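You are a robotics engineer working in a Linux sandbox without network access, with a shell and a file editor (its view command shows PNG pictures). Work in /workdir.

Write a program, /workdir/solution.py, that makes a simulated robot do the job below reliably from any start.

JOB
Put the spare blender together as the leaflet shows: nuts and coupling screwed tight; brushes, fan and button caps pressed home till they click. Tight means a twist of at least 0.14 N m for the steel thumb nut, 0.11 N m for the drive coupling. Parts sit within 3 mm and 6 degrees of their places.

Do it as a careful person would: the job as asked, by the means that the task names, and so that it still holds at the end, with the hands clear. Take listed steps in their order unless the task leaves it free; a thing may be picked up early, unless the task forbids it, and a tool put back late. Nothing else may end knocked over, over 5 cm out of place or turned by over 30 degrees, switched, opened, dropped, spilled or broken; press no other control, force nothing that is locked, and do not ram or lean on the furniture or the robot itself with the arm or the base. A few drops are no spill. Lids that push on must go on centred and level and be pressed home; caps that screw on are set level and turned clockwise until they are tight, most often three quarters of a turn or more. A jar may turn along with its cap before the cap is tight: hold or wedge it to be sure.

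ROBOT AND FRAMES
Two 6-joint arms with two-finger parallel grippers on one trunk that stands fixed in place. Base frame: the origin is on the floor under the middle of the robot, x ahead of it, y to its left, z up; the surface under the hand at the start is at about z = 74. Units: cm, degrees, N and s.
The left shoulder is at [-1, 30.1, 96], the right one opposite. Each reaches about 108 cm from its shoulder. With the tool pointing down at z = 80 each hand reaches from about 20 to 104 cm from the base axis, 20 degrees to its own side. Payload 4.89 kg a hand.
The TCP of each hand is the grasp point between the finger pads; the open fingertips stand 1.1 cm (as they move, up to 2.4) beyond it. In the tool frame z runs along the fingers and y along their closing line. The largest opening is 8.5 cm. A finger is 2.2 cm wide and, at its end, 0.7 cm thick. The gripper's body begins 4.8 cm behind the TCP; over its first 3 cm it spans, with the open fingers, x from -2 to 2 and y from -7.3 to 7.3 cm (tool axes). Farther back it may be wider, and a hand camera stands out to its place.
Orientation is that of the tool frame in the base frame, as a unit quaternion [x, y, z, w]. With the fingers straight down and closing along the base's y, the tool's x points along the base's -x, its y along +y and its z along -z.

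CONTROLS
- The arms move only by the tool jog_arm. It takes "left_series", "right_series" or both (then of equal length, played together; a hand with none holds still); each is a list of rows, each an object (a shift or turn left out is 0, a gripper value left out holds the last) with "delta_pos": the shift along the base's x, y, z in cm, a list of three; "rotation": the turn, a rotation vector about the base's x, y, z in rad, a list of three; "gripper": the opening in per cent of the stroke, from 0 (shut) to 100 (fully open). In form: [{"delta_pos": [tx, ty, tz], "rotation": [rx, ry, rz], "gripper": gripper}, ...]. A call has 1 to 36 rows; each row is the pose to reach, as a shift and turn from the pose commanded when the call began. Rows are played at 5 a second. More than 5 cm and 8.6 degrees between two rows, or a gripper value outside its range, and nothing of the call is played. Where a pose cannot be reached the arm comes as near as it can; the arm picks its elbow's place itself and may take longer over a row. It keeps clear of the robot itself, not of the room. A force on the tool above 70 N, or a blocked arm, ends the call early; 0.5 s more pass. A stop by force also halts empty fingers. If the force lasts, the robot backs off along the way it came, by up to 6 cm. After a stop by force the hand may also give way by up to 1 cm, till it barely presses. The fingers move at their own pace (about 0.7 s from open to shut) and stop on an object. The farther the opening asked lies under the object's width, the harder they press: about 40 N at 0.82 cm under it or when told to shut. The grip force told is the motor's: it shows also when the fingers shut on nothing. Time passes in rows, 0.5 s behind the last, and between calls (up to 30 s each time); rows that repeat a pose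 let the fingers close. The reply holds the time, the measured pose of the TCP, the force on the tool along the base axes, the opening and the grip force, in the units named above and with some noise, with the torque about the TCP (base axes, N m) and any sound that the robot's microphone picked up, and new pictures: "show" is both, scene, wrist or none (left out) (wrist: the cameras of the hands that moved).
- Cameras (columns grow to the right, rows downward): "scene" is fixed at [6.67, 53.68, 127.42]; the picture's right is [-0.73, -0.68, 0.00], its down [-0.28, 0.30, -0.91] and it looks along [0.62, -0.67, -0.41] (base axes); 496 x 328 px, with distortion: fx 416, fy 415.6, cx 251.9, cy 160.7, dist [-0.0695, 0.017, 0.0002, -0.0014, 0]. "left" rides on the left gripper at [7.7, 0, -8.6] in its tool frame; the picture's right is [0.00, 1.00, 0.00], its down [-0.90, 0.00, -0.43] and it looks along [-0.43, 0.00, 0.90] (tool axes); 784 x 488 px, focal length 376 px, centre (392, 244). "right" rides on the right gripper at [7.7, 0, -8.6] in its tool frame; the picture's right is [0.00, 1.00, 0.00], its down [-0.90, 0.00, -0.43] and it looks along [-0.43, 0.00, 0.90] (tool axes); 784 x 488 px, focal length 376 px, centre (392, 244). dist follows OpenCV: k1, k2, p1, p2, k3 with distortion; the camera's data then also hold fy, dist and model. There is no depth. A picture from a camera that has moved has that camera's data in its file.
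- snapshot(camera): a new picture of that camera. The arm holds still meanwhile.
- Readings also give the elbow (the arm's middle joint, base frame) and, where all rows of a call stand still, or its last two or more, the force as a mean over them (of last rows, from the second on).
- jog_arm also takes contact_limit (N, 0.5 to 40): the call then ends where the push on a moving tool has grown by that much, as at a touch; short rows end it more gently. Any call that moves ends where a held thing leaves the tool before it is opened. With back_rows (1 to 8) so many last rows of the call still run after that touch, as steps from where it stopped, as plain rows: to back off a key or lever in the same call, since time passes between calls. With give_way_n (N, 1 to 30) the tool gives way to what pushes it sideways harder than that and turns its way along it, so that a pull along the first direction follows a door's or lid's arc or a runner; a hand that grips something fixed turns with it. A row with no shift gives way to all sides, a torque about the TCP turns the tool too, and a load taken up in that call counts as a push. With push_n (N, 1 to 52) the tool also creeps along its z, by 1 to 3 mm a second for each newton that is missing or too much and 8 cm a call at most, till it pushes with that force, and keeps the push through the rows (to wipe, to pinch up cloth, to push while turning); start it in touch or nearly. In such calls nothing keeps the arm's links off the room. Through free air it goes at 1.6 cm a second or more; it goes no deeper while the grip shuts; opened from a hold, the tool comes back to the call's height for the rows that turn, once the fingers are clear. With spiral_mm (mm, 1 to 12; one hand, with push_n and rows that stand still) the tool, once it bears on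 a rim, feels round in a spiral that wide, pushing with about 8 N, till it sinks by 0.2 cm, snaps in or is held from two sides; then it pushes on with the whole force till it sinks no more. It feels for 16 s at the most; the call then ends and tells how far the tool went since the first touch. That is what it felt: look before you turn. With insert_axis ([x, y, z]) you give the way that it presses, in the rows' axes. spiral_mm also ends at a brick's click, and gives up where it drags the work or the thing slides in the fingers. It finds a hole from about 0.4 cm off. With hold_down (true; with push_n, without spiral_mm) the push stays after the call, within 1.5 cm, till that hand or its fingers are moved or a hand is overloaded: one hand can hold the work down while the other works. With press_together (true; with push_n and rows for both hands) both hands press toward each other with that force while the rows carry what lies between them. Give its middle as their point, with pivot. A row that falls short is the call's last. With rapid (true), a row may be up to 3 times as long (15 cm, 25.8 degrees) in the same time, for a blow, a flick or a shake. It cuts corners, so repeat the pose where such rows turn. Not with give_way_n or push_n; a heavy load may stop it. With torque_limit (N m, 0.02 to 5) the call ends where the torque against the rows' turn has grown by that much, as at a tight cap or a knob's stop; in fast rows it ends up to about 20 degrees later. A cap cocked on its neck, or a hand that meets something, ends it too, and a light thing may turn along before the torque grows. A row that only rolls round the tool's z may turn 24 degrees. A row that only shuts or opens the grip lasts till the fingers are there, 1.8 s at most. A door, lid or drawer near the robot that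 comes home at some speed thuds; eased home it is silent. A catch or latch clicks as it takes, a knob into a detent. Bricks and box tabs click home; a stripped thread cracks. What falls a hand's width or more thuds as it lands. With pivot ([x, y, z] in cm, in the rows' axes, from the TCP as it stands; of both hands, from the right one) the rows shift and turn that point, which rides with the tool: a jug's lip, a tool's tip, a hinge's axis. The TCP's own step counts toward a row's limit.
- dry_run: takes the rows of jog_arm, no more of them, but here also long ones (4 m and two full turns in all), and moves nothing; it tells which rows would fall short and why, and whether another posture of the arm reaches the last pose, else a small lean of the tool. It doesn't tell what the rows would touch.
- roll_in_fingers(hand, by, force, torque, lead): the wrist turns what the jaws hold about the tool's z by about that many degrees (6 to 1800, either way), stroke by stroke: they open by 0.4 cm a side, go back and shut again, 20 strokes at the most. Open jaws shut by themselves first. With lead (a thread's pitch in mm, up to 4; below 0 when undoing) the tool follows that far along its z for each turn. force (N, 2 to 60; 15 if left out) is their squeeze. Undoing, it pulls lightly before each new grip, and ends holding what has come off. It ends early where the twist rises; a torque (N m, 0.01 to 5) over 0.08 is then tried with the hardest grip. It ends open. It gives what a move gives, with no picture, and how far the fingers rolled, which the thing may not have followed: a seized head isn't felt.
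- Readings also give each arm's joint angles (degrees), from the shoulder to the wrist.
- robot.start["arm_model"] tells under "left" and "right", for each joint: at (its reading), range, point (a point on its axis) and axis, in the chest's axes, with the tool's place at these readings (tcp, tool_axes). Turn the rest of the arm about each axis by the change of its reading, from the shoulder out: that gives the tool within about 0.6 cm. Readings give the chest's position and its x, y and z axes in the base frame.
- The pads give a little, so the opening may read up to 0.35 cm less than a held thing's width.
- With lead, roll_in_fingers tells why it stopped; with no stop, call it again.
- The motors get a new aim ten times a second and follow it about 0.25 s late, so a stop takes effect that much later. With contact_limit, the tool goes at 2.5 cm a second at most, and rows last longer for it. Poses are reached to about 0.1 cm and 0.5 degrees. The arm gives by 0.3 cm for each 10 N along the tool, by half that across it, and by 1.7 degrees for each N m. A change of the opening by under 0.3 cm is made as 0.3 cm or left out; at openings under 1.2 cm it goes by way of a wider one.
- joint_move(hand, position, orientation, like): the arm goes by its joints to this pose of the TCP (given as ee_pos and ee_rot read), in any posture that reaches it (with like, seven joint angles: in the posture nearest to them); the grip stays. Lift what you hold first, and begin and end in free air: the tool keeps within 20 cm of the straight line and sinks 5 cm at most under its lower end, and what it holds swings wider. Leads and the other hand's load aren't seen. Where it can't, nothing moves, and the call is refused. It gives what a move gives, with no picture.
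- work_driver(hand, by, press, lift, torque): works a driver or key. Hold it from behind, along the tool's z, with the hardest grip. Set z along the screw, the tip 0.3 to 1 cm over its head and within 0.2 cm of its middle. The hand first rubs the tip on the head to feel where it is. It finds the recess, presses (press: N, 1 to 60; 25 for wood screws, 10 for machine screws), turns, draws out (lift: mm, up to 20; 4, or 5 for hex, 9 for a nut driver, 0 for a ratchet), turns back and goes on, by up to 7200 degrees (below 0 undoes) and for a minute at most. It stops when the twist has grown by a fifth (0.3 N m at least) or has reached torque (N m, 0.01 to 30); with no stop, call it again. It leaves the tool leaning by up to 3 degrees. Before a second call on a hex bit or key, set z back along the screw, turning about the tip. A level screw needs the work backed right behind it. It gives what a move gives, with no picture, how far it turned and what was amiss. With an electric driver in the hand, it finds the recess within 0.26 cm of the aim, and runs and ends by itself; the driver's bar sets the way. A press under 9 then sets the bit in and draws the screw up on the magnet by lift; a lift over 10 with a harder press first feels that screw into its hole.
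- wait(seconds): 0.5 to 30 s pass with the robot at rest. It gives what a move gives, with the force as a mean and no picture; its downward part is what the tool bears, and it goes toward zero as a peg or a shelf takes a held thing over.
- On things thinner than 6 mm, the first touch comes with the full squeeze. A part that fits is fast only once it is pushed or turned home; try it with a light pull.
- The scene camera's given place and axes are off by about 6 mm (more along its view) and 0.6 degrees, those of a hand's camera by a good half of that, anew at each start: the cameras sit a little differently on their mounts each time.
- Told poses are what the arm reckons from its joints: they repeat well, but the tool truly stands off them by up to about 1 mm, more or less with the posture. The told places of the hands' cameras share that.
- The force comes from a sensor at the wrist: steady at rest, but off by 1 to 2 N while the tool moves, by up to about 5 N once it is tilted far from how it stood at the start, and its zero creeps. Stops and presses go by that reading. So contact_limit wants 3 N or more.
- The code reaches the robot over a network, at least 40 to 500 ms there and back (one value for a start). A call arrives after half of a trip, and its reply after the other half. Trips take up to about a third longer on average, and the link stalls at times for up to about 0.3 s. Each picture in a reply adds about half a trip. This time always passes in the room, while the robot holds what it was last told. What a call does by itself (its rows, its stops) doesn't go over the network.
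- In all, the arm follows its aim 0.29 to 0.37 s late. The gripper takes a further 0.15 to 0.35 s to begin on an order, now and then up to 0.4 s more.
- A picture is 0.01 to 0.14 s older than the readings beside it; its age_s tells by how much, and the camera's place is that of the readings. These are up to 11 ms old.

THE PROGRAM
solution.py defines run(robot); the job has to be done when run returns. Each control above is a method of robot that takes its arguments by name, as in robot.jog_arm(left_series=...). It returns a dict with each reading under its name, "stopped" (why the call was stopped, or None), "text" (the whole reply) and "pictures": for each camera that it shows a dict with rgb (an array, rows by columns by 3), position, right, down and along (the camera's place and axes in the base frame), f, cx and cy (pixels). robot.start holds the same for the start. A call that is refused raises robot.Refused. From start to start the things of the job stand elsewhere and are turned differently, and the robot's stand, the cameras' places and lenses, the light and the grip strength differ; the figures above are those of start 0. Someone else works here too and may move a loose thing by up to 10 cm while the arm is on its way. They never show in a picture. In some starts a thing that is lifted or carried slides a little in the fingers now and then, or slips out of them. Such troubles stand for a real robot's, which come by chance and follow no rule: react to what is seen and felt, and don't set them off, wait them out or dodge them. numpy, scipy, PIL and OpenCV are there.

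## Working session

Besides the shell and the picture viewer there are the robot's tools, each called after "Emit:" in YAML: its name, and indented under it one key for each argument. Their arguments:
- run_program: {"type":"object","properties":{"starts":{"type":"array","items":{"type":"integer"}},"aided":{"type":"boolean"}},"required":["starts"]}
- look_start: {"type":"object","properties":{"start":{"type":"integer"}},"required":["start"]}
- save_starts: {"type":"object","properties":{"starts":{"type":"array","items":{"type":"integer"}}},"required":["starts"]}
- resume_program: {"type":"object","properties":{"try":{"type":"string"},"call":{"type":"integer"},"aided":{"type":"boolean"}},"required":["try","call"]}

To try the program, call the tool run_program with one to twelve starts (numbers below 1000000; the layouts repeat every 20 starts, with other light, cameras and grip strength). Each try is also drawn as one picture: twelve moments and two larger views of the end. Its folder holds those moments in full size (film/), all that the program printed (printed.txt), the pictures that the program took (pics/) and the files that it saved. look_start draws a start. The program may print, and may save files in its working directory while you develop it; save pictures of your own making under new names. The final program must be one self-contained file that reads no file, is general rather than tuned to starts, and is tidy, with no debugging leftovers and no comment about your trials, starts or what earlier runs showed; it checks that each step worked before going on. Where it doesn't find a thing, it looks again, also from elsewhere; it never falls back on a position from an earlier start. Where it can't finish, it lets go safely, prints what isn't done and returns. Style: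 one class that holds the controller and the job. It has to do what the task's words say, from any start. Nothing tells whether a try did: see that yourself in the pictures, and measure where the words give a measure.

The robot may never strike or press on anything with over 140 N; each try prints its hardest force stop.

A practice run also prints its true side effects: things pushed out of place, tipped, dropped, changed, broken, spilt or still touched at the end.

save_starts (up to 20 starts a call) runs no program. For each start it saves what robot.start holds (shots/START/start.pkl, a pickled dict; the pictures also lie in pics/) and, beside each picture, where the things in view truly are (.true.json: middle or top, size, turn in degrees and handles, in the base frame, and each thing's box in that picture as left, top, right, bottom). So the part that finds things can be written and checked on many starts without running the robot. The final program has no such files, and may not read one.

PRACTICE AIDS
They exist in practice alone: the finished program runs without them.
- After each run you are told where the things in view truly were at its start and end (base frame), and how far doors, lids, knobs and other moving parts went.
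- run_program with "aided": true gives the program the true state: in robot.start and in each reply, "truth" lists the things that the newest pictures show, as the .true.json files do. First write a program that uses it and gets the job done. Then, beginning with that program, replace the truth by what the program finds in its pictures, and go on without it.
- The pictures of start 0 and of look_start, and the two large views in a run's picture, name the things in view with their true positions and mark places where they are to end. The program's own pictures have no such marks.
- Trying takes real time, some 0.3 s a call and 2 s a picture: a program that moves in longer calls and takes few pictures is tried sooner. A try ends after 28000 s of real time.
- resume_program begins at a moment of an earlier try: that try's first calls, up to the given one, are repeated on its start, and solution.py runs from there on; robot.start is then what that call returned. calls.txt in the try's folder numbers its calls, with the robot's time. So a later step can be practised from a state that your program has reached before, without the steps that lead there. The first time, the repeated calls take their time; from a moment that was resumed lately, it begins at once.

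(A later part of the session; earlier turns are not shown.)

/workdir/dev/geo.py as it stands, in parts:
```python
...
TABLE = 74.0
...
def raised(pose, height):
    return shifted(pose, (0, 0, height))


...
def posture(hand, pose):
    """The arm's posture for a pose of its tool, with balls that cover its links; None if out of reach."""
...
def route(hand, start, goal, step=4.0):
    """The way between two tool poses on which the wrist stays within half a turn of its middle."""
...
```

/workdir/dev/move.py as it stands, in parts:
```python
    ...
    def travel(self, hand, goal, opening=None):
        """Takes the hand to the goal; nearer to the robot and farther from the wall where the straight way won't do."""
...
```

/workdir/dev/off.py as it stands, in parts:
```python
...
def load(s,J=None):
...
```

```bash
cd /workdir/dev; cat move.py
```

```text
    # ---- moving ----

    def call(self, name, **arguments):
        try:
            reply = getattr(self.robot, name)(**arguments)
        except self.robot.Refused as refusal:
            raise RuntimeError(f'a move was refused: {refusal}')
        self.state.update(reply)
        self.clicked |= 'snap' in reply['text'] or 'click' in reply['text']
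        return reply

    def tool(self, hand):
        pose = frame(self.state[hand + '_ee_pos'])
        pose[:3, :3] = Rotation.from_quat(self.state[hand + '_ee_rot']).as_matrix()
        return pose

    def width(self, hand):
        return self.state[hand + '_width']

    def look(self, hand):
        picture = self.call('snapshot', camera=hand)['pictures'][hand]
        view = self.view_of(picture, hand, self.tool(hand), self.width(hand))
        if self.load and self.load.hand == hand:
            view.held = [(SHAPES[self.load.thing.kind], self.tool(hand) @ self.load.hold)]
        return view

    def jog(self, hand, shifts, turns=None, opening=None, **options):
        rows = [{'delta_pos': [float(value) for value in shift]} for shift in shifts]
        for row, turn in zip(rows, turns or ()):
            row['rotation'] = np.radians(turn).tolist()
        if opening is not None:
            rows[0]['gripper'] = float(np.clip(opening / 0.085, 0, 100))
        return self.call('jog_arm', **{hand + '_series': rows}, **options)

    def follow(self, hand, path, opening=None, **options):
        for first in range(0, len(path), 36):
            start, poses = self.tool(hand), path[first:first + 36]
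            reply = self.jog(hand, [pose[:3, 3] - start[:3, 3] for pose in poses],
                             [turn_of(pose[:3, :3] @ start[:3, :3].T) for pose in poses], opening, **options)
            if reply['stopped']:
                raise RuntimeError(f'the {hand} hand was stopped on its way')
        if norm(self.tool(hand)[:3, 3] - path[-1][:3, 3]) > 1:
            raise RuntimeError(f'the {hand} hand fell short')

    def glide(self, hand, goal, opening=None, step=4.0, **options):
        self.follow(hand, route(hand, self.tool(hand), goal, step) + [goal], opening, **options)

    def nudge(self, hand, shift, step=1.0, **options):
        """A straight move from the commanded pose; tells why it was stopped, if it was."""
        count = int(np.clip(np.ceil(norm(shift) / step), 1, 36))
        return self.jog(hand, np.outer(np.arange(1, count + 1) / count, shift), **options)['stopped']

    def settle(self, hand, goal):
        for gain in (0.7, 0.5, 0.5, 0.5, 0.5, 0.5):
            tool = self.tool(hand)
            shift, turn = goal[:3, 3] - tool[:3, 3], turn_of(goal[:3, :3] @ tool[:3, :3].T)
            if norm(shift[:2]) < 0.035 and abs(shift[2]) < 0.07 and norm(turn) < 0.4:
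                break
            self.jog(hand, [gain * shift] * 2, [gain * turn] * 2)

    def grip(self, hand, opening):
        self.jog(hand, np.zeros((3, 3)), opening=opening)

    def gaps(self, hand, tool, width, skip=None, load=None):
        """The arm's posture and what room the hand has: to the wall, then to the table and all else around."""
        arm = posture(hand, tool)
        if not arm:
            return None, np.zeros(2)
        solids = hand_solids(width)
        outer = carry(tool, corners(solids).reshape(-1, 3))
        if load:
            outer = np.vstack([outer, carry(tool @ load.hold, skin(load.thing.kind))])
        x, y, z, radius = np.vstack([np.c_[outer, np.zeros(len(outer))], arm.balls + (0, 0, 0, 1)]).T
        beside = np.abs(y - self.middle) - 22
        gaps = [(y - radius - self.wall).min(), (z - radius).min() - TABLE,
                (np.max([0.88 * (self.leaflet - x) + 0.47 * (z - TABLE), beside, z - TABLE - 27], axis=0) - radius).min(),
                max((np.maximum(self.border + 1 - y, z - TABLE - 8) - radius).min(), 0.3)]
        for thing in self.things:
            if thing is skip or thing.lost or norm(thing.pose[:2, 3] - tool[:2, 3]) > 36:
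                continue
            points = carry(thing.pose, skin(thing.kind))
            local = carry(inverse(tool), points)
            near = (np.abs(local - (2.2, 0, -8)) < (10, 10, 13)).all(1)
            gaps.append(distance(solids, local[near]).min(initial=9))
            if tool[2, 2] > -0.9:
                gaps.append((norm(points[::3, None] - arm.balls[:, :3], axis=2) - arm.balls[:, 3]).min() - 0.5)
            if load:
                local, shape = carry(inverse(load.hold), local), SHAPES[load.thing.kind]
                middle, _, size = bounds(shape)
                gaps.append(distance(shape[shape[:, 8] == 0], local[norm(local - middle, axis=1) < size + 2]).min(initial=9))
        return arm, np.array(gaps)

    def strain(self, hand, tool, width, skip=None):
        """How awkward a pose of the hand is; infinite where it is out of reach or touches anything."""
        if tool[2, 2] > -0.45:
            return np.inf
        if not posture(hand, raised(tool, 9)):
            return np.inf
        arm, gaps = self.gaps(hand, tool, width, skip)
        if not arm or not 14 < arm.bend < 150 or abs(arm.skew) > 60 or abs(arm.roll) > 168 or gaps[0] < 0.5 or gaps.min() < 0.08:
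            return np.inf
        return (10 * np.exp(-gaps[2:] / 0.4).sum() + 3 * np.exp(-gaps[0] / 3) + 2 * np.exp(-arm.bend / 25)
                + 0.4 * (arm.roll / 180) ** 4 + 4 * (1 + tool[2, 2]) + 3 * (hand == 'left'))

    def overpass(self, hand, stops, width):
        """A way over the stops that clears all below, with a load kept low; and how many of its poses can't be taken."""
        load = self.load if self.load and self.load.hand == hand else None
        path, heights = stops[:1] + [pose for pair in zip(stops, stops[1:]) for pose in route(hand, *pair, 3.2)], []
        for pose in path:
            lift = max(0, TABLE + 14 - pose[2, 3]) if not load and posture(hand, raised(pose, TABLE + 17 - pose[2, 3])) else 0
            while lift < 25 and self.gaps(hand, raised(pose, lift), width, load and load.thing, load)[1][1:].min() < 1.3:
                lift += 1
            heights.append(pose[2, 3] + lift)
        apart = np.abs(np.subtract.outer(np.arange(len(path)), np.arange(len(path))))
        heights = (np.array(heights) - 2.5 * (apart - 1).clip(0)).max(1)
        over = [raised(pose, height - pose[2, 3]) for pose, height in zip(path, heights)]
        checks = [self.gaps(hand, pose, width, load and load.thing, load) for pose in over]
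        return over, sum(not arm or arm.bend < 5 or gaps[0] < 0.3 for arm, gaps in checks)

    def travel(self, hand, goal, opening=None):
        """Takes the hand to the goal; nearer to the robot and farther from the wall where the straight way won't do."""
        start, width = self.tool(hand), max(self.width(hand), opening or 0)
        way, faults = self.overpass(hand, [start, goal], width)
        for limit in (80, 72, 64, 56):
            if faults:
                stops = [shifted(pose, (min(0, limit - pose[0, 3]), max(0, self.wall + 22 - pose[1, 3]), 0)) for pose in (start, goal)]
                way, faults = min((way, faults), self.overpass(hand, [start, *stops, goal], width), key=lambda pair: pair[1])
                self.log('NOTE via', limit, faults)
        self.follow(hand, between(start, way[0], 3.0) + way + between(way[-1], goal, 2.5) + [goal], opening)

    def park(self, hand):
        goal = pointing((42, 45, 108) if hand == 'left' else (42, self.wall + 25, 108))
        if norm(self.tool(hand)[:3, 3] - goal[:3, 3]) > 2:
            self.travel(hand, goal)

    # ---- planning ----

    @staticmethod
    def grasps(kind, pose, leans):
        """Ways to take a resting thing: the tool's pose and the width between the pads."""
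        spec, (middle, across, _) = KINDS[kind], bounds(SHAPES[kind])
        height, found = 2 * middle[2], []
        if abs(pose[2, 2]) > 0.7:
            standing = pose if pose[2, 2] > 0 else pose @ frame((0, 0, height), (180, 0, 0))
            for (x, y, way), lean, offset in product(spec.holds, leans, spec.offsets):
                for yaw in range(0, 360, 12) if way is None else (way, way + 180):
                    aside = frame((np.sign(lean) * (across - 1.7) if pose[2, 2] < 0 else offset, 0, 0))
                    found.append((standing @ frame((x, y, spec.low), (0, 0, yaw)) @ aside
                                  @ pinch((0, 0, 0), 0, lean, spec.width), spec.width))
        else:
            heading = np.degrees(np.arctan2(pose[1, 2], pose[0, 2]))
            for lean, half in product(leans, (0, 180)):
                neck = max(1.7, height - 0.43) if abs(lean) > 40 else max(height - 0.7, height / 2)
                found.append((pinch(carry(pose, (0, 0, neck)) - (0, 0, across - 0.13), heading + half, lean, spec.width), spec.width))
                if abs(lean) < 40:
                    found.append((pinch(carry(pose, middle) - (0, 0, across - 0.15), heading + half + 90, lean, height), height))
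        return found

    def best_goal(self, hand, thing, hold, width, goals, cache=None):
        """Among poses for a held thing the one that suits the hand best, with its strain."""
        cache, best = {} if cache is None else cache, (np.inf, None)
        for goal in goals:
            tool = goal @ inverse(hold)
            key = hand, (np.round(tool, 1) + 0.0).tobytes()
            if key not in cache:
                cache[key] = self.strain(hand, tool, max(width + 0.7, 1.4), thing)
            if cache[key] < best[0]:
                best = cache[key], goal
        return best

    def plan(self, thing, pose, goals, leans, hands):
        """The best way to take a thing from a pose to one of the goals; None if there is none."""
        picks = []
        for hand, (tool, width) in product(hands, self.grasps(thing.kind, pose, leans)):
            hold = inverse(tool) @ pose
            if (goals[0] @ inverse(hold))[2, 2] < -0.45:
                lever = norm(carry(hold, bounds(SHAPES[thing.kind])[0])[:2])
                picks.append((self.strain(hand, tool, width + 1.4, thing) + 0.3 * lever, hand, hold, width))
        best, cache = None, {}
        for strain, hand, hold, width in sorted(picks, key=lambda pick: pick[0]):
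            if strain >= (best.strain if best else np.inf):
                break
            more, goal = self.best_goal(hand, thing, hold, width, goals, cache)
            if strain + more < (best.strain if best else np.inf):
                best = Record(strain=strain + more, hand=hand, thing=thing, hold=hold, width=width, goals=goals, goal=goal)
        return best

    def resting_places(self, thing, tilt):
        """Sets of poses in which a thing can be set down within easy reach, the nearest first."""
        yaws = [spin(yaw) for yaw in range(0, 360, 180 if thing.kind == 'board' else 12)]
        if thing.kind in STANDS and not tilt:
            stand = self.find(STANDS[thing.kind])
            for y in (-2.4, 2.4) if thing.kind == 'brush' else (0,):
                hole = stand.pose @ frame((0, y, SHAPES[stand.kind][0, 6] - 0.7))
                if self.room_at(hole[None, :2, 3], thing, stand) > 1:
                    yield [hole @ yaw for yaw in yaws]
            return
        across = bounds(SHAPES[thing.kind])[1]
        spots = np.array(list(product(np.arange(max(self.front + across + 8, 38), self.leaflet - across - 3),
                                      np.arange(self.wall + 20, self.border - across - 3))))
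        room = self.room_at(spots, thing) - across
        merit = np.minimum(room, 6) - 0.05 * norm(spots - thing.pose[:2, 3], axis=1) - 0.05 * np.abs(spots[:, 1] - self.middle)
        for _ in range(5 if tilt in KINDS[thing.kind].tilts else 0):
            spot = spots[merit.argmax()]
            for heading in range(0, 360, 45 if tilt else 360) if room[merit.argmax()] > 1.5 else ():
                yield [frame((*spot, TABLE), (0, 0, heading)) @ stance(thing.kind, tilt) @ yaw for yaw in yaws]
            merit[norm(spots - spot, axis=1) < 8] = -np.inf

    def room_at(self, spots, *without):
        points = np.vstack([carry(thing.pose, skin(thing.kind))[:, :2] for thing in self.things
                            if not thing.lost and not any(thing is other for other in without)])
        return cKDTree(points).query(spots)[0]

    def next_move(self, thing, goals):
        """The move that takes a thing to one of the goals, or else to a place from which it can go on."""
        best = self.plan(thing, thing.pose, goals, (0,), ['right'])
        if best and best.strain < 6:
            return best
        stands = list(self.resting_places(thing, 0))
        for places in stands:
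            for hand in HANDS:
                first = self.plan(thing, thing.pose, places, LEANS, [hand])
                then = first and self.plan(thing, first.goal, goals, (0,), ['right'])
                if then:
                    first.strain += then.strain + 4
                    if not best or first.strain < best.strain:
                        best = first
                    break
            if best and best.strain < 14:
                break
        if best:
            return best
        for places in self.resting_places(thing, 90):
            if any(self.plan(thing, places[0], stand, LEANS, ['right']) for stand in stands[:2]):
                first = self.plan(thing, thing.pose, places, LEANS, HANDS)
                if first:
                    first.strain += 40
                    return first
        return None
```

```bash
cd /workdir/dev; cat job.py
```

```text
    # ---- the survey ----

    def scan(self, hand, stops):
        views = []
        for x, y, lean in stops:
            pose = pointing((x, y, 101), 0, lean)
            arm = posture(hand, pose)
            if arm and arm.bend > 12:
                self.glide(hand, pose, 8.5)
                views.append(self.look(hand))
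        return views

    def scan_right(self):
        return self.scan('right', [(x, -35, 0) for x in (43, 57, 71, 82)] + [(80, y, -20) for y in (-35, -12)]
                         + [(x, -12, 0) for x in (82, 71, 57, 43)])

    def scan_left(self):
        views = self.scan('left', [(x, 12, 0) for x in (43, 57, 71, 82)] + [(80, 12, -20)])
        self.glide('left', pointing((42, 45, 108)))
        return views

    def calibrate(self):
        """Measures on the plate how the right hand's camera sits on its mount."""
        body, views = [(SHAPES['plate'], np.eye(4))], []
        for yaw, lean in ((-80, 0), (0, -20), (0, 15), (80, 0), (80, -20)):
            pose = pointing(self.plate.pose[:3, 3] + (0, 0, 1.5), yaw, lean) @ frame((0, 0, -19))
            if np.isfinite(self.strain('right', pose, 8.5)):
                self.glide('right', pose)
                views.append(self.look('right'))
        pose = self.sweep(views[0], body, self.plate.pose, 1.5)
        found = self.fit(views, body, pose, (1, 1, 0.5, 0.05, 0.05, 5), spans=(12, 8, 6, 4, 3, 2, 1.5), calibrate=True)
        self.log('calib', found.pose[:3, 3], turn_of(found.pose), found.change, found.match, len(views))
        self.plate.pose = found.pose

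    def survey(self):
        self.glide('right', pointing((50, -35, 104)))
        left = self.scan_left()
        views = left + self.scan_right()
        self.gauge_wood(views)
        self.find_plate(views, self.chart(views, *AREA))
        self.plate.seat = True
        self.calibrate()
        body = [(SHAPES[thing.kind], inverse(self.plate.pose) @ thing.pose) for thing in [self.plate]]
        found = self.fit(left, body, self.plate.pose, [0.01] * 6, spans=(12, 8, 6, 4, 3, 2, 1.5), calibrate=True)
        self.log('left', found.change, found.match)
        self.find_parts(views, self.chart(views, *AREA))

    def look_around(self, point):
        """Views from above of the table around a point."""
        hand = 'right' if posture('right', pointing((point[0] + 9, point[1] + 6, 100))) or point[1] < -5 else 'left'
        if hand == 'left':
            self.park('right')
        views = []
        for x, y in ((-4, -7), (-4, 7), (6, 7), (6, -7)):
            place = np.array([point[0] + x, max(point[1] + y, self.wall + 22), 97])
            poses = [pointing(place - (back, 0, 0), 0, -2 * back) for back in (0, 6, 12)]
            pose = next((pose for pose in poses if np.isfinite(self.strain(hand, pose, 8.5))), None)
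            if pose is not None:
                self.travel(hand, pose, 8.5)
                views.append(self.look(hand))
        self.park('left')
        return views

    def search(self, thing):
        """Finds a thing that was moved or has fallen: first near its last place, then on the whole table."""
        last, top = thing.pose[:2, 3], self.find('deck') if self.find('deck').seat else self.plate
        for wide in (False, True):
            if wide:
                self.travel('right', pointing((50, -35, 104)))
            views = self.scan_left() + self.scan_right() if wide else self.look_around(last)
            for host in (None, top, self.find('block')) if views else ():
                if host and (host.lost or bounds(SHAPES[thing.kind])[2] > 3 or norm(host.pose[:2, 3] - last) > 16 and not wide):
                    continue
                floor, middle = (host.pose[2, 3] + SHAPES[host.kind][0, 6], host.pose[:2, 3]) if host else (TABLE, last)
                chart = self.chart(views, *(AREA if wide and not host else (middle - 17, middle + 17)), floor)
                allowed = self.may_lie(chart, host)
                for kind, place in self.decoys:
                    allowed &= (np.hypot(chart.x - place[0], chart.y - place[1]) > 1.5) | (kind != thing.kind)
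                found = [self.recognise(self.best_views(views, thing.kind, seen.pose, self.bodies(), 3), thing.kind, seen, self.bodies())
                         for seen in self.seek(views, chart, thing.kind, KINDS[thing.kind].tilts, 1, allowed, host and host.kind)[:3]]
                self.log('search', thing.kind, wide, host and host.kind, [(round(f.score, 2), carry(f.pose, bounds(SHAPES[thing.kind])[0]), f.pose[2, 2].round()) for f in found])
                best = max(found, key=lambda seen: seen.score, default=None)
                if best and best.score > 0.45:
                    thing.pose, thing.lost, thing.sure, thing.fallen = best.pose, False, False, True
                    return
        raise RuntimeError(f'the {thing.kind} is not to be seen')

    def search_assembly(self, _):
        """Finds the plate with all that is on it after it was moved."""
        group = self.assembly()
        top = next(thing for kind in ('deck', 'housing', 'plate') for thing in group if thing.kind == kind)
        views, middle = self.look_around(top.pose[:2, 3]), top.pose[:2, 3]
        for thing in group:
            thing.lost = True
        found = self.seek(views, self.chart(views, middle - 22, middle + 22, top.pose[2, 3]), top.kind, [0], 1, True)
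        self.log('search assembly', [(f.score, f.pose[:3, 3]) for f in found])
        if not found or found[0].score < 0.3:
            raise RuntimeError('the plate is not to be seen')
        change = found[0].pose @ spin(180 * (found[0].pose[:3, 0] @ top.pose[:3, 0] < 0)) @ inverse(top.pose)
        for thing in group:
            thing.pose, thing.lost = change @ thing.pose, False

    # ---- handling ----

    def side_view(self, hand, tool, width, point):
        """A second, higher pose of the tool from which the hand's camera sees a point from another side."""
        poses = [frame(point, (0, 0, yaw)) @ shifted(tool, -point) for yaw in (70, -70, 45, -45)]
        poses += [shifted(tool, spin(bearing)[:3, :3] @ np.cross(tool[:3, 1], (0, 0, -6))) for bearing in (135, 225, 90, 270)]
        roll = posture(hand, tool).roll if posture(hand, tool) else 0
        for pose, lift in ((pose, lift) for lift in (3, 6) for pose in poses):
            arm, gaps = self.gaps(hand, raised(pose, lift), width, self.load and self.load.thing, self.load)
            if arm and arm.bend > 12 and abs(arm.roll) < 168 and abs(arm.roll - roll) < 100 and gaps.min() > 1.3:
                return raised(pose, lift)
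        return raised(tool, 5)

    def sight(self, plan):
        """Measures a thing from two places over it; tells whether the plan still holds."""
        hand, thing, opening = plan.hand, plan.thing, plan.width + 1.4
        above, views, guesses = raised(thing.pose @ inverse(plan.hold), 5), [], [(thing.pose, 1.0)]
        for pose in (self.side_view(hand, above, opening, thing.pose[:3, 3]), above):
            self.travel(hand, pose, opening)
            views.insert(0, self.look(hand))
            seen = max((self.examine(views, thing.kind, *guess, self.bodies(thing), 0.15) for guess in guesses),
                       key=lambda seen: seen.match)
            guesses.append((seen.pose, 0))
            if thing.fallen and len(views) > 1:
                seen = self.recognise(views, thing.kind, seen, self.bodies(thing), 1.1)
            self.log('seen', thing.kind, seen.pose[:3, 3], seen.pose[:3, 3] - thing.pose[:3, 3], seen.change[3:], 'match', seen.match, 'paint', seen.paint, 'spread', 10 * seen.spread[:3])
            self.show('seen', views[0], [(SHAPES[thing.kind], seen.pose)])
            if (seen.match < 0.4 or seen.paint < 0.15) if len(views) > 1 else (seen.count > 20 and seen.match < 0.2):
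                thing.lost = True
                if not thing.sure:
                    self.decoys.append((thing.kind, thing.pose[:2, 3]))
                raise RuntimeError(f'the {thing.kind} is not where it was')
        shift, turn = seen.pose[:3, 3] - thing.pose[:3, 3], turn_of(inverse(thing.pose) @ seen.pose)
        thing.pose, thing.sure, thing.fallen = seen.pose, True, False
        return norm(shift) < 0.6 and norm(turn) < 5

    def take(self, plan):
        hand, thing = plan.hand, plan.thing
        tool = thing.pose @ inverse(plan.hold)
        self.glide(hand, raised(tool, 3), step=2.5)
        self.settle(hand, raised(tool, 3))
        if self.nudge(hand, (0, 0, -3), 0.5, contact_limit=8):
            self.nudge(hand, (0, 0, 4))
            thing.lost = True
            raise RuntimeError(f'the fingers met something over the {thing.kind}')
        self.settle(hand, tool)
        hold = inverse(self.tool(hand)) @ thing.pose
        hold[1, 3] = plan.hold[1, 3]
        self.grip(hand, max(plan.width - KINDS[thing.kind].squeeze, 0))
        self.rep(hand, 'grip', tool)
        self.load = Record(hand=hand, thing=thing, hold=hold, width=plan.width, source=thing.pose)
        self.check_grip()
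        view = self.look(hand)
        self.load.hold = self.measure_hold(view, False)
        self.load.looks = self.measure_hold(view, True)
        resting = self.state[hand + '_wrist_force'][2]
        self.nudge(hand, (0, 0, 2.5), 0.5)
        self.rep(hand, 'lifted', tool)
        self.check_grip()
        if self.state[hand + '_wrist_force'][2] < min(resting, 0) - 9:
            self.sink(thing.pose, 0)
            self.release()
            raise RuntimeError(f'the {thing.kind} is stuck')

    def gripping(self):
        hand = self.load.hand
        return self.state[hand + '_grip_force'] > 4 and abs(self.width(hand) - self.load.width) < 0.5

    def check_grip(self):
        if not self.gripping():
            self.rep(self.load.hand, 'LOST')
            raise RuntimeError(f'the {self.load.thing.kind} is not in the fingers')

    def measure_hold(self, view, sliding):
        """How the thing sits in the fingers, where it still rests or where it may have slid down."""
        tool, solids = self.tool(self.load.hand), SHAPES[self.load.thing.kind]
        view = Record(**{**vars(view), 'held': []})
        grip = tool @ frame((0, 0, 1.8))
        body = [(solids, inverse(grip) @ tool @ self.load.hold)]
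        if self.load.thing.kind not in BULKY:
            doubt = (0.005, 0.01, 0.5, 0.1, 0.1, 0.1) if sliding else (0.06, 0.05, 0.01, 0.1, 0.1, 0.1)
        else:
            doubt = (0.3, 0.05, 0.5, 1, 4, 2) if sliding else (0.06, 0.1, 0.02, 1, 0.3, 2)
        axes = np.c_[np.cross(tool[:3, 1], (0, 0, 1)), tool[:3, 1], (0, 0, 1)]
        fits = [self.fit([view], body, raised(grip, -slide), doubt, self.bodies(self.load.thing), (5, 4, 3, 2, 1.5), axes)
                for slide in ((0, 0.25, 0.5, 0.75) if sliding else (0,))]
        found = max(fits, key=lambda seen: seen.match + 0.2 * (seen.pose[2, 3] - grip[2, 3]))
        change = inverse(grip) @ found.pose
        self.log('held', sliding, self.load.thing.kind, change[:3, 3], turn_of(change), 'match', np.array([f.match for f in fits]), found.count)
        self.show('held%d' % sliding, view, [(solids, found.pose @ body[0][1])])
        return inverse(tool) @ found.pose @ body[0][1]

    def check_hold(self, view):
        """Takes into account how the thing has slid in the fingers since it was gripped."""
        self.check_grip()
        looks = self.measure_hold(view, True)
        slide = looks @ inverse(self.load.looks)
        if self.load.thing.kind in BULKY or norm(slide[:3, 3]) > 0.15:
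            self.log('SLID' if norm(carry(slide, (0, 0, 1.8)) - (0, 0, 1.8)) > 0.15 or norm(turn_of(slide)) > 0.7 else 'slid', carry(slide, (0, 0, 1.8)) - (0, 0, 1.8), turn_of(slide))
            self.load.hold, self.load.looks = slide @ self.load.hold, looks

    def assembly(self):
        return [thing for thing in self.things if thing.seat]

    def locate(self, views, host):
        """Finds the host in the views, with all that is put together on the plate if it belongs there."""
        group = self.assembly() if host.seat else [host]
        screens = [(SHAPES[thing.kind], thing.pose) for thing in self.things
                   if not thing.lost and not any(thing is other for other in group + [self.load and self.load.thing])]
        bodies = [(SHAPES[thing.kind], inverse(host.pose) @ thing.pose) for thing in group]
        found = self.fit(views, bodies, self.sweep(views[0], bodies, host.pose, 0.6, screens=screens), (0.5, 0.5, 0.15, 0.1, 0.1, 3), screens)
        if found.match < 0.35:
            host.lost = True
            raise RuntimeError(f'the {host.kind} is not where it was')
        self.log('group', found.pose[:3, 3] - host.pose[:3, 3], turn_of(found.pose), 'match', found.match, found.count)
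        for thing, (_, offset) in zip(group, bodies):
            thing.pose = found.pose @ offset
        screens += [(SHAPES[thing.kind], thing.pose) for thing in group if thing is not host]
        found = self.fit(views, [(SHAPES[host.kind], np.eye(4))], host.pose, (0.15, 0.15, 0.05, 0.3, 0.3, 3), screens, (7, 5, 4, 3, 2, 1.5))
        self.log('host', host.kind, found.change, 'match', found.match, found.count, 'spread', 10 * found.spread[:3])
        host.pose = found.pose
        self.show('host', views[0], [(SHAPES[thing.kind], thing.pose) for thing in group])

    def aim(self, plan, host, entry, guide=None):
        """Carries the thing over its place and measures where that is."""
        hand, offset = plan.hand, inverse(host.pose) @ plan.goal
        above, views = raised(plan.goal @ inverse(self.load.hold), entry + (7 if plan.thing.kind == 'fan' else 3)), []
        for pose in ([self.side_view(hand, above, plan.width, plan.goal[:3, 3])] if guide else []) + [above]:
            self.travel(hand, pose)
            self.check_grip()
            views.insert(0, self.look(hand))
        self.check_hold(views[0])
        self.locate(views, host)
        goal = host.pose @ offset
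        if guide:
            body, tip = [(SHAPES[guide], np.eye(4))], raised(goal, entry)
            found = self.fit(views, body, self.sweep(views[0], body, tip, 0.3), (0.3, 0.3, 0.1, 0.1, 0.1, 0.1))
            self.log('tip', found.pose[:3, 3] - tip[:3, 3], 'match', found.match, found.count)
            self.show('tip', views[0], [(SHAPES[guide], found.pose)])
            if found.match > 0.35:
                goal[:2, 3] = found.pose[:2, 3]
        return goal

    def release(self):
        load = self.load
        load.thing.pose = self.tool(load.hand) @ load.hold
        self.load = None
        self.grip(load.hand, max(load.width + 0.7, 1.4))
        self.nudge(load.hand, (0, 0, 3))

    def height(self, goal):
        """How far the held thing is above the goal."""
        self.check_grip()
        return (self.tool(self.load.hand) @ self.load.hold)[2, 3] - goal[2, 3]

    def sink(self, goal, beyond):
        """Goes down to a little beyond the goal, again after each touch that gives."""
        before, left = np.inf, self.height(goal)
        while before - left > 0.1 and left > 0.1:
            stopped = self.nudge(self.load.hand, (0, 0, -left - beyond), max(0.2, left / 24), contact_limit=8)
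            self.rep(self.load.hand, 'down', goal @ inverse(self.load.hold))
            before, left = left, self.height(goal)
            if not stopped:
                break

    def lower(self, goal, entry, beyond, feel=True):
        """Sinks the held thing onto its guide, and feels for that if the thing stays on its rim."""
        hand = self.load.hand
        above = raised(goal @ inverse(self.load.hold), entry + 0.5)
        self.glide(hand, above, step=1.5)
        self.settle(hand, above)
        self.sink(goal, beyond)
        if feel and self.height(goal) > max(entry - 0.3, 0.3):
            self.jog(hand, np.zeros((3, 3)), push_n=8, spiral_mm=4, insert_axis=[0, 0, -1])
            self.rep(hand, 'spiral', goal @ inverse(self.load.hold))

    def press(self, step, goal):
        """Pushes harder and harder till the held part clicks or, if it has no catch, is down; tells whether it did."""
        hand = self.load.hand
        for force in (8, 16, 26, 36, 46, 52):
            self.jog(hand, np.zeros((4, 3)), push_n=force)
            self.rep(hand, 'push %d' % force, goal @ inverse(self.load.hold))
            left = self.height(goal)
            if (self.clicked if step.click else left < 0.15) or force >= step.push:
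                break
        self.nudge(hand, (0, 0, 0.033 * force))
        return self.clicked if step.click else left < 0.35

    def screw(self, step):
        """Rolls a part that sits on its thread till the twist comes at once; tells whether it did."""
        hand, load = self.load.hand, self.load
        self.jog(hand, np.zeros((4, 3)), push_n=8)
        start = self.tool(hand)
        load.thing.pose, self.load = self.tool(hand) @ load.hold, None
        for _ in range(6):
            reply = self.call('roll_in_fingers', hand=hand, by=1440, force=15, torque=1.35 * step.twist, lead=1.0)
            self.rep(hand, 'roll', start)
            tight = 'torque' in (reply['stopped'] or '')
            if reply['stopped'] and (not tight or reply['fingers rolled'] < 45):
                break
        self.grip(hand, load.width + 0.7)
        self.nudge(hand, (0, 0, 3))
        return tight

    def find(self, kind):
        return next(thing for thing in self.things if thing.kind == kind)

    def set_down(self, plan):
        hand, thing = plan.hand, plan.thing
        if thing.kind in STANDS and plan.goal[2, 2] > 0.9:
            goal = self.aim(plan, self.find(STANDS[thing.kind]), 0.6)
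            self.lower(goal, 0.6, 0, False)
            self.release()
            thing.pose = raised(goal, -0.85) if thing.kind == 'brush' else raised(goal, -0.8) @ stance('board', 0)
        else:
            self.travel(hand, raised(plan.goal @ inverse(self.load.hold), 1.2))
            self.sink(plan.goal, 0.3)
            self.release()
            thing.pose = plan.goal

    def fetch(self, step):
        """Takes a part for the step in the right hand, by way of a resting place if need be."""
        for _ in range(8):
            for thing in self.things:
                if thing.lost:
                    (self.search_assembly if thing.seat else self.search)(thing)
            seat = raised(self.find(step.host).pose @ step.seat, step.short)
            goals = [seat @ spin(yaw) for yaw in range(0, 360, KINDS[step.kind].period or 12)]
            things = [thing for thing in self.things if thing.kind == step.kind and not thing.seat]
            plan = min(filter(None, (self.next_move(thing, goals) for thing in things)), key=lambda plan: plan.strain, default=None)
            if not plan:
                raise RuntimeError(f'no hand can get at the {step.kind}')
            self.log('plan', step.kind, plan.hand, plan.strain, 'direct' if plan.goals is goals else 'relay', plan.goal[:3, 3],
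                     'tool z', (plan.thing.pose @ inverse(plan.hold))[:3, 2], 'x', (plan.goal @ inverse(plan.hold))[:3, 0])
            self.park('right' if plan.hand == 'left' else 'left')
            if self.sight(plan):
                self.take(plan)
                if plan.goals is goals:
                    return plan
                self.set_down(plan)
        raise RuntimeError(f'the {step.kind} does not stay where it is put')

    def confirm(self, thing, seat, fast):
        """Looks from two sides whether a part that was let go sits in its place."""
        above = raised(self.tool('right'), 2)
        self.glide('right', above)
        views = [self.look('right')]
        self.travel('right', self.side_view('right', above, self.width('right'), seat[:3, 3]))
        views.append(self.look('right'))
        body, turn = [(SHAPES[thing.kind], frame(turn=turn_of(stance(thing.kind, 0))))], 2 if KINDS[thing.kind].period else 0.01
        fits = [self.fit(views, body, raised(seat, lift), (0.15, 0.15, 0.4, 1, 1, turn), self.bodies(thing), (6, 4, 3, 2, 1.5))
                for lift in (0, 0.4, 0.8)]
        seen = max(fits, key=lambda seen: seen.match)
        self.log('placed', thing.kind, seen.pose[:3, 3] - seat[:3, 3], seen.change[3:], 'match', np.array([f.match for f in fits]), seen.count,
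                 'paint', self.paint_match(views, SHAPES[thing.kind], seen.pose, self.bodies(thing)))
        self.show('placed', views[0], [(SHAPES[thing.kind], seen.pose)])
        self.show('placed2', views[1], [(SHAPES[thing.kind], seen.pose)])
        if not fast and seen.match < 0.35:
            thing.pose, thing.lost = seat, True
            raise RuntimeError(f'the {thing.kind} is not in its place')
        if not fast and seen.pose[2, 3] - seat[2, 3] > 0.45:
            thing.pose = seen.pose
            raise RuntimeError(f'the {thing.kind} sits too high')
        thing.pose, thing.seat = seat, True

    def insert(self, step, plan):
        host, entry = self.find(step.host), step.entry - step.short
        for _ in range(2):
            self.clicked = False
            goal = self.aim(plan, host, entry, step.guide)
            self.keep(goal=goal)
            self.lower(goal, entry, 0 if step.short else 0.3)
            if step.twist or step.short:
                home = self.height(goal) < entry - 0.25
            else:
                home = self.press(step, goal)
            if home:
                break
            self.log('NOT HOME')
            self.nudge('right', (0, 0, entry + 1 - self.height(goal)), 0.5)
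            plan.goal = goal
        else:
            raise RuntimeError(f'the {step.kind} does not go home')
        if not step.twist:
            self.release()
        elif not self.screw(step):
            plan.thing.lost = True
            raise RuntimeError(f'the {step.kind} does not get tight')
        self.confirm(plan.thing, raised(goal, -step.short), step.click or step.twist)

    def recover(self):
        """Empties the hand after a mishap."""
        load = self.load
        if load and self.gripping():
            for places in (places for tilt in (0, 90) for places in self.resting_places(load.thing, tilt)):
                goal = self.best_goal(load.hand, load.thing, load.hold, load.width, places)[1]
                if goal is not None:
                    return self.set_down(Record(hand=load.hand, thing=load.thing, goal=goal))
            self.set_down(Record(hand=load.hand, thing=load.thing, goal=load.source))
        elif load:
            thing, place, self.load = load.thing, self.tool(load.hand) @ load.hold, None
            thing.lost = norm((place - load.source)[:2, 3]) > 3
            thing.pose, thing.fallen = place if thing.lost else load.source, True
            self.nudge(load.hand, (0, 0, 4))

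    def complete(self, step):
        for attempt in range(8):
            try:
                self.recover()
                return self.insert(step, self.fetch(step))
            except RuntimeError as trouble:
                self.log('!!!!', trouble)
        raise RuntimeError(f'the {step.kind} is not in its place')
```

```bash
cd /workdir/dev; cat devtail.py x1.py off.py sm.py mont.py; cat /tmp/b.py; ls ../runs ../data
```

```text
import pickle, time, os, traceback
np.set_printoptions(precision=2, suppress=True, linewidth=250)
LOG=open('log.txt','w',buffering=1)
def say(*a): print(*a,file=LOG)
class Dev(Job):
    n=0; k=0; truth=None
    def call(s,name,**a):
        r=super().call(name,**a); s.n+=1
        if r.get('truth'): s.truth=r['truth']
        extra=[l for l in r['text'].split('\n') if l and not l.startswith(('time:','left_','right_','chest','taken','stops so far','left joints','right joints','truth'))]
        if extra or r['stopped']: say('   #%d'%s.n,name,' | '.join(extra)[:330].replace('the force on the tool changed by as much as was asked; the commanded pose now lies on the row\'s line, as far along as the tool got','touch').replace('; the commanded pose is now the measured one','').replace(' (right hand)',''))
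        return r
    def log(s,*a):
        say(*[('%.2f'%x if isinstance(x,(float,np.floating)) else x) for x in a], *(['#%d t %.0f'%(s.n,s.state['time'])] if a[0] in ('!!!!','plan','SLID') else []))
        if a[0] in ('placed','search') and s.truth:
            word={'board':'circuit','mount':'rubber mount'}.get(a[1],a[1])
            say('   TRUTH',[(t['centre'],t.get('tilt',0),t['yaw']) for t in s.truth if word in t['name'] and 'stand' not in t['name']])
    def note(s,kind,found): say('  ',kind,[('%.2f'%f.score,tuple(f.pose[:2,3].round(1).tolist())) for f in found[:KINDS[kind].count+1]])
    def show(s,name,view,bodies,zoom=2):
        im=cv2.resize((view.mixed@UNMIX)[:,:,::-1].clip(0,255).astype('u1'),None,fx=zoom,fy=zoom,interpolation=cv2.INTER_CUBIC)
        if bodies:
            p,w=s.contour(view,bodies)
            for u in np.round((s.project(view,p)+.5)*zoom-.5).astype(int): cv2.circle(im,(int(u[0]),int(u[1])),1,(0,255,0),-1)
        cv2.imwrite('%03d_%s.jpg'%(s.n,name),im,[1,80])
    def look(s,hand):
        v=super().look(hand)
        pickle.dump(dict(hand=hand,tool=s.tool(hand),width=s.width(hand),told=v.told,held=v.held,truth=s.truth),open('v_%03d.pkl'%s.n,'wb'))
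        return v
    def F(s,h='right'): return np.array(s.state[h+'_wrist_force'])
    def rep(s,h,tag,ref=None):
        p=s.tool(h)[:3,3]-(0 if ref is None else ref[:3,3])
        say('  ',tag,'#%d'%s.n,'p',p,'F',s.F(h),'T',s.state[h+'_torque'],'w',s.width(h),'g',s.state[h+'_grip_force'])
    def keep(s,**more):
        d={k:v for k,v in s.__dict__.items() if k not in('robot','state')}; d.update(more)
        pickle.dump(d,open('ck_%d.pkl'%s.n,'wb')); say('== checkpoint',s.n,'t',s.state['time'],'cpu %.0f'%time.process_time())
    def search(s,thing):
        s.keep(); return super().search(thing)
    def back(s,path):
        import glob
        s.__dict__.update(pickle.load(open(glob.glob('/workdir/runs/'+path)[0],'rb')))
        for t in s.things: t.fallen=getattr(t,'fallen',False)
def upto(j,n):
    try:
        while j.k<n:
            say('#### step',j.k,STEPS[j.k].kind)
            j.complete(STEPS[j.k]); j.k+=1; j.keep()
        j.park('right'); print('done')
    except Exception as e:
        say(traceback.format_exc()); print('FAILED at',j.k,repr(e))
def run(robot):
    j=Dev(robot)
    j.survey(); j.keep()
    upto(j,20)
import pickle,sys,time,os
open('/tmp/all_%d.py'%os.getpid(),'w').write(''.join(open('/workdir/dev/'+f).read() for f in open('/workdir/dev/ORDER').read().split()))
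exec(compile(open('/tmp/all_%d.py'%os.getpid()).read(),'/tmp/all_%d.py'%os.getpid(),'exec'))
np.set_printoptions(precision=2, suppress=True, linewidth=200)
def load(s,J=None):
    j=(J or Job)(Record(start={})); vs=[]; truth={}
    for d in pickle.load(open(f'/workdir/data/sv_{s}.pkl','rb')):
        p=dict(d['pic']); p['rgb']=cv2.imdecode(p['rgb'],1)
        vs.append(j.view_of(p,d['hand'],d['tool'],d['width']))
        for t in d['truth'] or []:
            truth[(t['name'],round(t['centre'][0]),round(t['centre'][1]))]=t
    for h in HANDS:
        sh=shade_of(np.vstack([v.mixed[::4,::4][v.clear[::4,::4]>0] for v in vs if v.hand==h]))
        j.wood[h]=np.median(sh[(sh[:,2]>0.2)&(sh[:,1]>0.08)],0)
    return j,vs,list(truth.values())
def save(name,rgb): cv2.imwrite('/workdir/view/'+name,np.ascontiguousarray(rgb[:,:,::-1].clip(0,255).astype('u1')))
NAMES={'rubber mount':'mount','blender motor':'motor','circuit board':'board','capacitor':'capacitor','blender housing':'housing','blender deck':'deck','shaft seal':'seal','carbon brush':'brush','cooling fan':'fan','steel thumb nut':'nut','drive coupling':'coupling',**{c+' button cap':c for c in BUTTONS}}
exec(open('/workdir/dev/pfit.py').read())
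I4=np.eye(4)
def old(j,name):
    d=pickle.load(open(f'/workdir/runs/005_start2/{name}.pkl','rb')); p=d['pic']
    cam=frame(p['position']); cam[:3,:3]=np.c_[p['right'],p['down'],p['along']]
    m=frame((7.7,0,-8.6)); m[:3,:3]=np.c_[[0,1,0],[-.9,0,-.43],[-.43,0,.9]]
    return j.view_of(p,'right',cam@inverse(m),8.5)
import json,glob
MOUNT=frame((7.7,0,-8.6)); MOUNT[:3,:3]=Rotation.from_matrix(np.c_[[0,1,0],[-.902,0,-.432],[-.432,0,.902]]).as_matrix()
def ck(path):
    j=Job(Record(start={})); j.__dict__.update(pickle.load(open(glob.glob('/workdir/runs/'+path)[0],'rb'))); return j
def pics(run): return sorted(glob.glob(f'/workdir/runs/{run}_*/pics/*_right.png'),key=lambda f:int(f.split('/')[-1].split('_')[0]))
def pic(j,f,width=3):
    p=json.load(open(f[:-3]+'json')); p['rgb']=cv2.imread(f)[:,:,::-1]
    cam=frame(p['position']); cam[:3,:3]=np.c_[p['right'],p['down'],p['along']]
    return j.view_of(p,'right',cam@inverse(MOUNT),width)
def ck(path):
    j=Job(Record(start={})); j.__dict__.update(pickle.load(open(glob.glob('/workdir/runs/'+path)[0],'rb'))); return j
def vw(j,run,n):
    """view taken by call n of a run folder"""
    d=glob.glob('/workdir/runs/'+run)[0]; ns=sorted(int(f.split('_')[-1][:-4]) for f in glob.glob(d+'/v_*.pkl'))
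    fs=sorted([f for f in glob.glob(d+'/pics/*.png') if not f.split('/')[-1].startswith('000')],key=lambda f:int(f.split('/')[-1].split('_')[0]))
    f=fs[ns.index(n)-len(ns)]; i=pickle.load(open(d+'/v_%03d.pkl'%n,'rb'))
    p=json.load(open(f[:-3]+'json')); p['rgb']=cv2.imread(f)[:,:,::-1]
    v=j.view_of(p,i['hand'],i['tool'],i['width']); assert norm(v.told-i['told'])<.05; v.held=i['held']; v.tool=i['tool']; v.truth=i['truth']; return v
# sm.py RUN [all]: short summary of a run's logs
import sys,glob,re
for d in sorted(glob.glob('/workdir/runs/%s_*'%sys.argv[1])):
    L=open(d+'/log.txt').read().split('\n'); print('=====',d.split('/')[-1],[l for l in L if l.startswith('== check')][-1:])
    step=''; shown=False
    for l in L:
        if l.startswith('####'): step=l[10:]; shown=False; continue
        hit=l.startswith(('!!!!','SLID','NOT','search','   spiral','   LOST','NOTE')) or 'Error' in l or 'thud' in l or 'crack' in l or 'left the tool' in l or ('stopped' in l and not re.search('touch|twist at the wrist|it sank|snapped',l))
        if l.startswith('placed'):
            v=re.findall(r'-?\d+\.\d*',l); hit=abs(float(v[2]))>.2 or max(map(float,v[6:9]))<.45
        if l.startswith('group'): hit=float(re.search(r'match (\S+)',l).group(1))<.55
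        if l.startswith('tip'): hit=float(re.search(r'match (\S+)',l).group(1))<.4
        if l.startswith('plan'): hit=float(l.split()[3])>12 or 'left' in l
        if hit: print('[%s]'%step,re.sub(r' +',' ',l.replace('np.float64','').replace('array',''))[:190])
import sys,cv2,numpy as np
# usage: mont.py out cols scale [crop x0,y0,x1,y1|-] files...
out,cols,sc,crop=sys.argv[1],int(sys.argv[2]),float(sys.argv[3]),sys.argv[4]
ims=[]
for f in sys.argv[5:]:
    im=cv2.imread(f)
    if crop!='-':
        x0,y0,x1,y1=map(int,crop.split(',')); im=im[y0:y1,x0:x1]
    im=cv2.resize(im,None,fx=sc,fy=sc,interpolation=cv2.INTER_CUBIC if sc>1 else cv2.INTER_AREA)
    cv2.putText(im,f.split('/')[-1][:-4],(3,14),0,0.5,(0,255,255),1)
    ims.append(im)
h=max(i.shape[0] for i in ims); w=max(i.shape[1] for i in ims)
ims=[np.pad(i,((0,h-i.shape[0]),(0,w-i.shape[1]),(0,0))) for i in ims]
while len(ims)%cols: ims.append(np.zeros_like(ims[0]))
cv2.imwrite(out,np.vstack([np.hstack(ims[i:i+cols]) for i in range(0,len(ims),cols)]))
exec(open('/workdir/dev/off.py').read())
Job.log=lambda s,*a: print(*a)
for path in ('020_start23/ck_242.pkl','020_start24/ck_232.pkl'):
    j=ck(path); st=STEPS[6]; seat=j.find('motor').pose@st.seat
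    t=[t for t in j.things if t.kind=='brush' and not t.seat][0]
    goals=[seat@spin(y) for y in range(0,360,12)]
    for k in range(4):
        t0=time.time(); p=j.next_move(t,goals)
        if not p: print('none'); break
        print(p.hand,p.strain,p.width,p.goal[:3,3],p.goal[:3,2],(t.pose@inverse(p.hold))[:3,2],time.time()-t0)
        if p.goals is goals: break
        t.pose=raised(p.goal,-.85*(p.goal[2,2]>.9))
j=ck('020_start21/ck_458.pkl'); t=j.find('housing'); goals=[j.plate.pose@STEPS[10].seat@spin(y) for y in (0,180)]
p=j.next_move(t,goals); print(p.hand,p.strain,p.goal[:3,3],p.goals is goals)
j.load=Record(hand=p.hand,thing=t,hold=p.hold,width=p.width)
start=raised(t.pose@inverse(p.hold),2.5); j.tool=lambda h:start; j.width=lambda h:.4
j.follow=lambda h,path,o: print(np.array([q[:3,3] for q in path])[::2].T)
j.travel(p.hand,raised(p.goal@inverse(p.hold),14.6))
../data:
sv_0.pkl
sv_1.pkl
sv_10.pkl
sv_11.pkl
sv_12.pkl
sv_13.pkl
sv_14.pkl
sv_15.pkl
sv_16.pkl
sv_17.pkl
sv_18.pkl
sv_19.pkl
sv_2.pkl
sv_3.pkl
sv_4.pkl
sv_5.pkl
sv_6.pkl
sv_7.pkl
sv_8.pkl
sv_9.pkl
th_0.pkl
th_1.pkl
th_10.pkl
th_11.pkl
th_12.pkl
th_13.pkl
th_14.pkl
th_15.pkl
th_16.pkl
th_17.pkl
th_18.pkl
th_19.pkl
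th_2.pkl
th_3.pkl
th_4.pkl
th_5.pkl
th_6.pkl
th_7.pkl
th_8.pkl
th_9.pkl

../runs:
002_start1
003_start1
004_start1
005_start2
006_start2
007_start2
008_start0
008_start1
008_start2
008_start3
008_start4
008_start5
008_start6
008_start7
008_start8
008_start9
009_start10
009_start11
009_start12
009_start13
009_start14
009_start15
009_start16
009_start17
009_start18
009_start19
010_start2
011_start22
012_start22
013_start22
014_start22
015_start22
016_start22
017_start22
018_start22
019_start22
020_start20
020_start21
020_start23
020_start24
```

```bash
cd /workdir/dev; python3 - <<'EOF'
import re
p='move.py'; s=open(p).read()
s=s.replace("""            return None, np.zeros(2)
""","""            return None, np.zeros(4)
""")
s=s.replace('''"""The arm's posture and what room the hand has: to the wall, then to the table and all else around."""''',
 '''"""The arm's posture and what room the hand has: to the wall, to the leaflet, then to the table and all else."""''')
s=s.replace("""        gaps = [(y - radius - self.wall).min(), (z - radius).min() - TABLE,
                (np.max([0.88 * (self.leaflet - x) + 0.47 * (z - TABLE), beside, z - TABLE - 27], axis=0) - radius).min(),
                max((np.maximum(self.border + 1 - y, z - TABLE - 8) - radius).min(), 0.3)]
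""","""        gaps = [(y - radius - self.wall).min(),
                (np.max([0.88 * (self.leaflet - x) + 0.47 * (z - TABLE), beside, z - TABLE - 27], axis=0) - radius).min(),
                (z - radius).min() - TABLE, max((np.maximum(self.border + 1 - y, z - TABLE - 8) - radius).min(), 0.3)]
""")
s=s.replace("""        return (10 * np.exp(-gaps[2:] / 0.4).sum() +""","""        return (10 * np.exp(-np.r_[gaps[1], gaps[3:]] / 0.4).sum() +""")
old=s[s.index("        load = self.load if self.load and self.load.hand == hand else None\n        path, heights"):s.index("    def travel(")]
new='''        load = self.load if self.load and self.load.hand == hand else None

        def room(pose):
            return self.gaps(hand, pose, width, load and load.thing, load)

        path, heights = stops[:1] + [pose for pair in zip(stops, stops[1:]) for pose in route(hand, *pair, 3.2)], []
        beside = min(1.3, *(room(pose)[1][1] - 0.1 for pose in (path[0], path[-1])))
        for pose in path:
            least = max(0, TABLE + 14 - pose[2, 3]) if not load and posture(hand, raised(pose, TABLE + 17 - pose[2, 3])) else 0
            for lift in np.arange(least, least + 25):
                gaps = room(raised(pose, lift))[1]
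                if gaps[1] >= beside and gaps[2:].min() >= 1.3:
                    break
            heights.append(pose[2, 3] + lift)
        apart = np.abs(np.subtract.outer(np.arange(len(path)), np.arange(len(path))))
        heights = (np.array(heights) - 2.5 * (apart - 1).clip(0)).max(1)
        over = [raised(pose, height - pose[2, 3]) for pose, height in zip(path, heights)]
        return over, sum(not arm or arm.bend < 5 or gaps[0] < 0.3 for arm, gaps in map(room, over))

'''
s=s.replace(old,new)
open(p,'w').write(s)
EOF
python3 /tmp/b.py
```

```text
right 41.65196538917922 2.98 [85.73  2.55 74.68] [-0.71 -0.71  0.  ] [-0.21  0.16 -0.97] 0.5340931415557861
right 25.381445653874266 1.36 [63.75 -2.9  75.24] [-0.  0.  1.] [ 0.35  0.35 -0.87] 1.681812047958374
right 10.675001773333625 1.36 [ 66.25 -20.51  79.22] [-0.01  0.    1.  ] [ 0. -0. -1.] 3.55239200592041
right 41.97720901931014 2.98 [ 40.19 -21.25  74.68] [1. 0. 0.] [ 0. -0. -1.] 0.5719642639160156
right 29.11148100350037 1.36 [58.7  -3.13 75.29] [-0.  0.  1.] [-0.71  0.   -0.71] 1.4148321151733398
right 10.536973623331804 1.36 [ 61.28 -25.34  79.26] [ 0. -0.  1.] [ 0. -0. -1.] 3.6762664318084717
right 3.2561929062333848 [ 64.03 -16.99  75.68] True
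[[ 79.17  79.17  77.24  73.37  69.5   65.63  61.76  57.89  55.95]
 [  7.51   7.51   5.47   1.38  -2.71  -6.79 -10.88 -14.96 -17.01]
 [ 87.77  91.86  91.86  90.29  92.86  97.86  98.15  99.43  99.43]]
```

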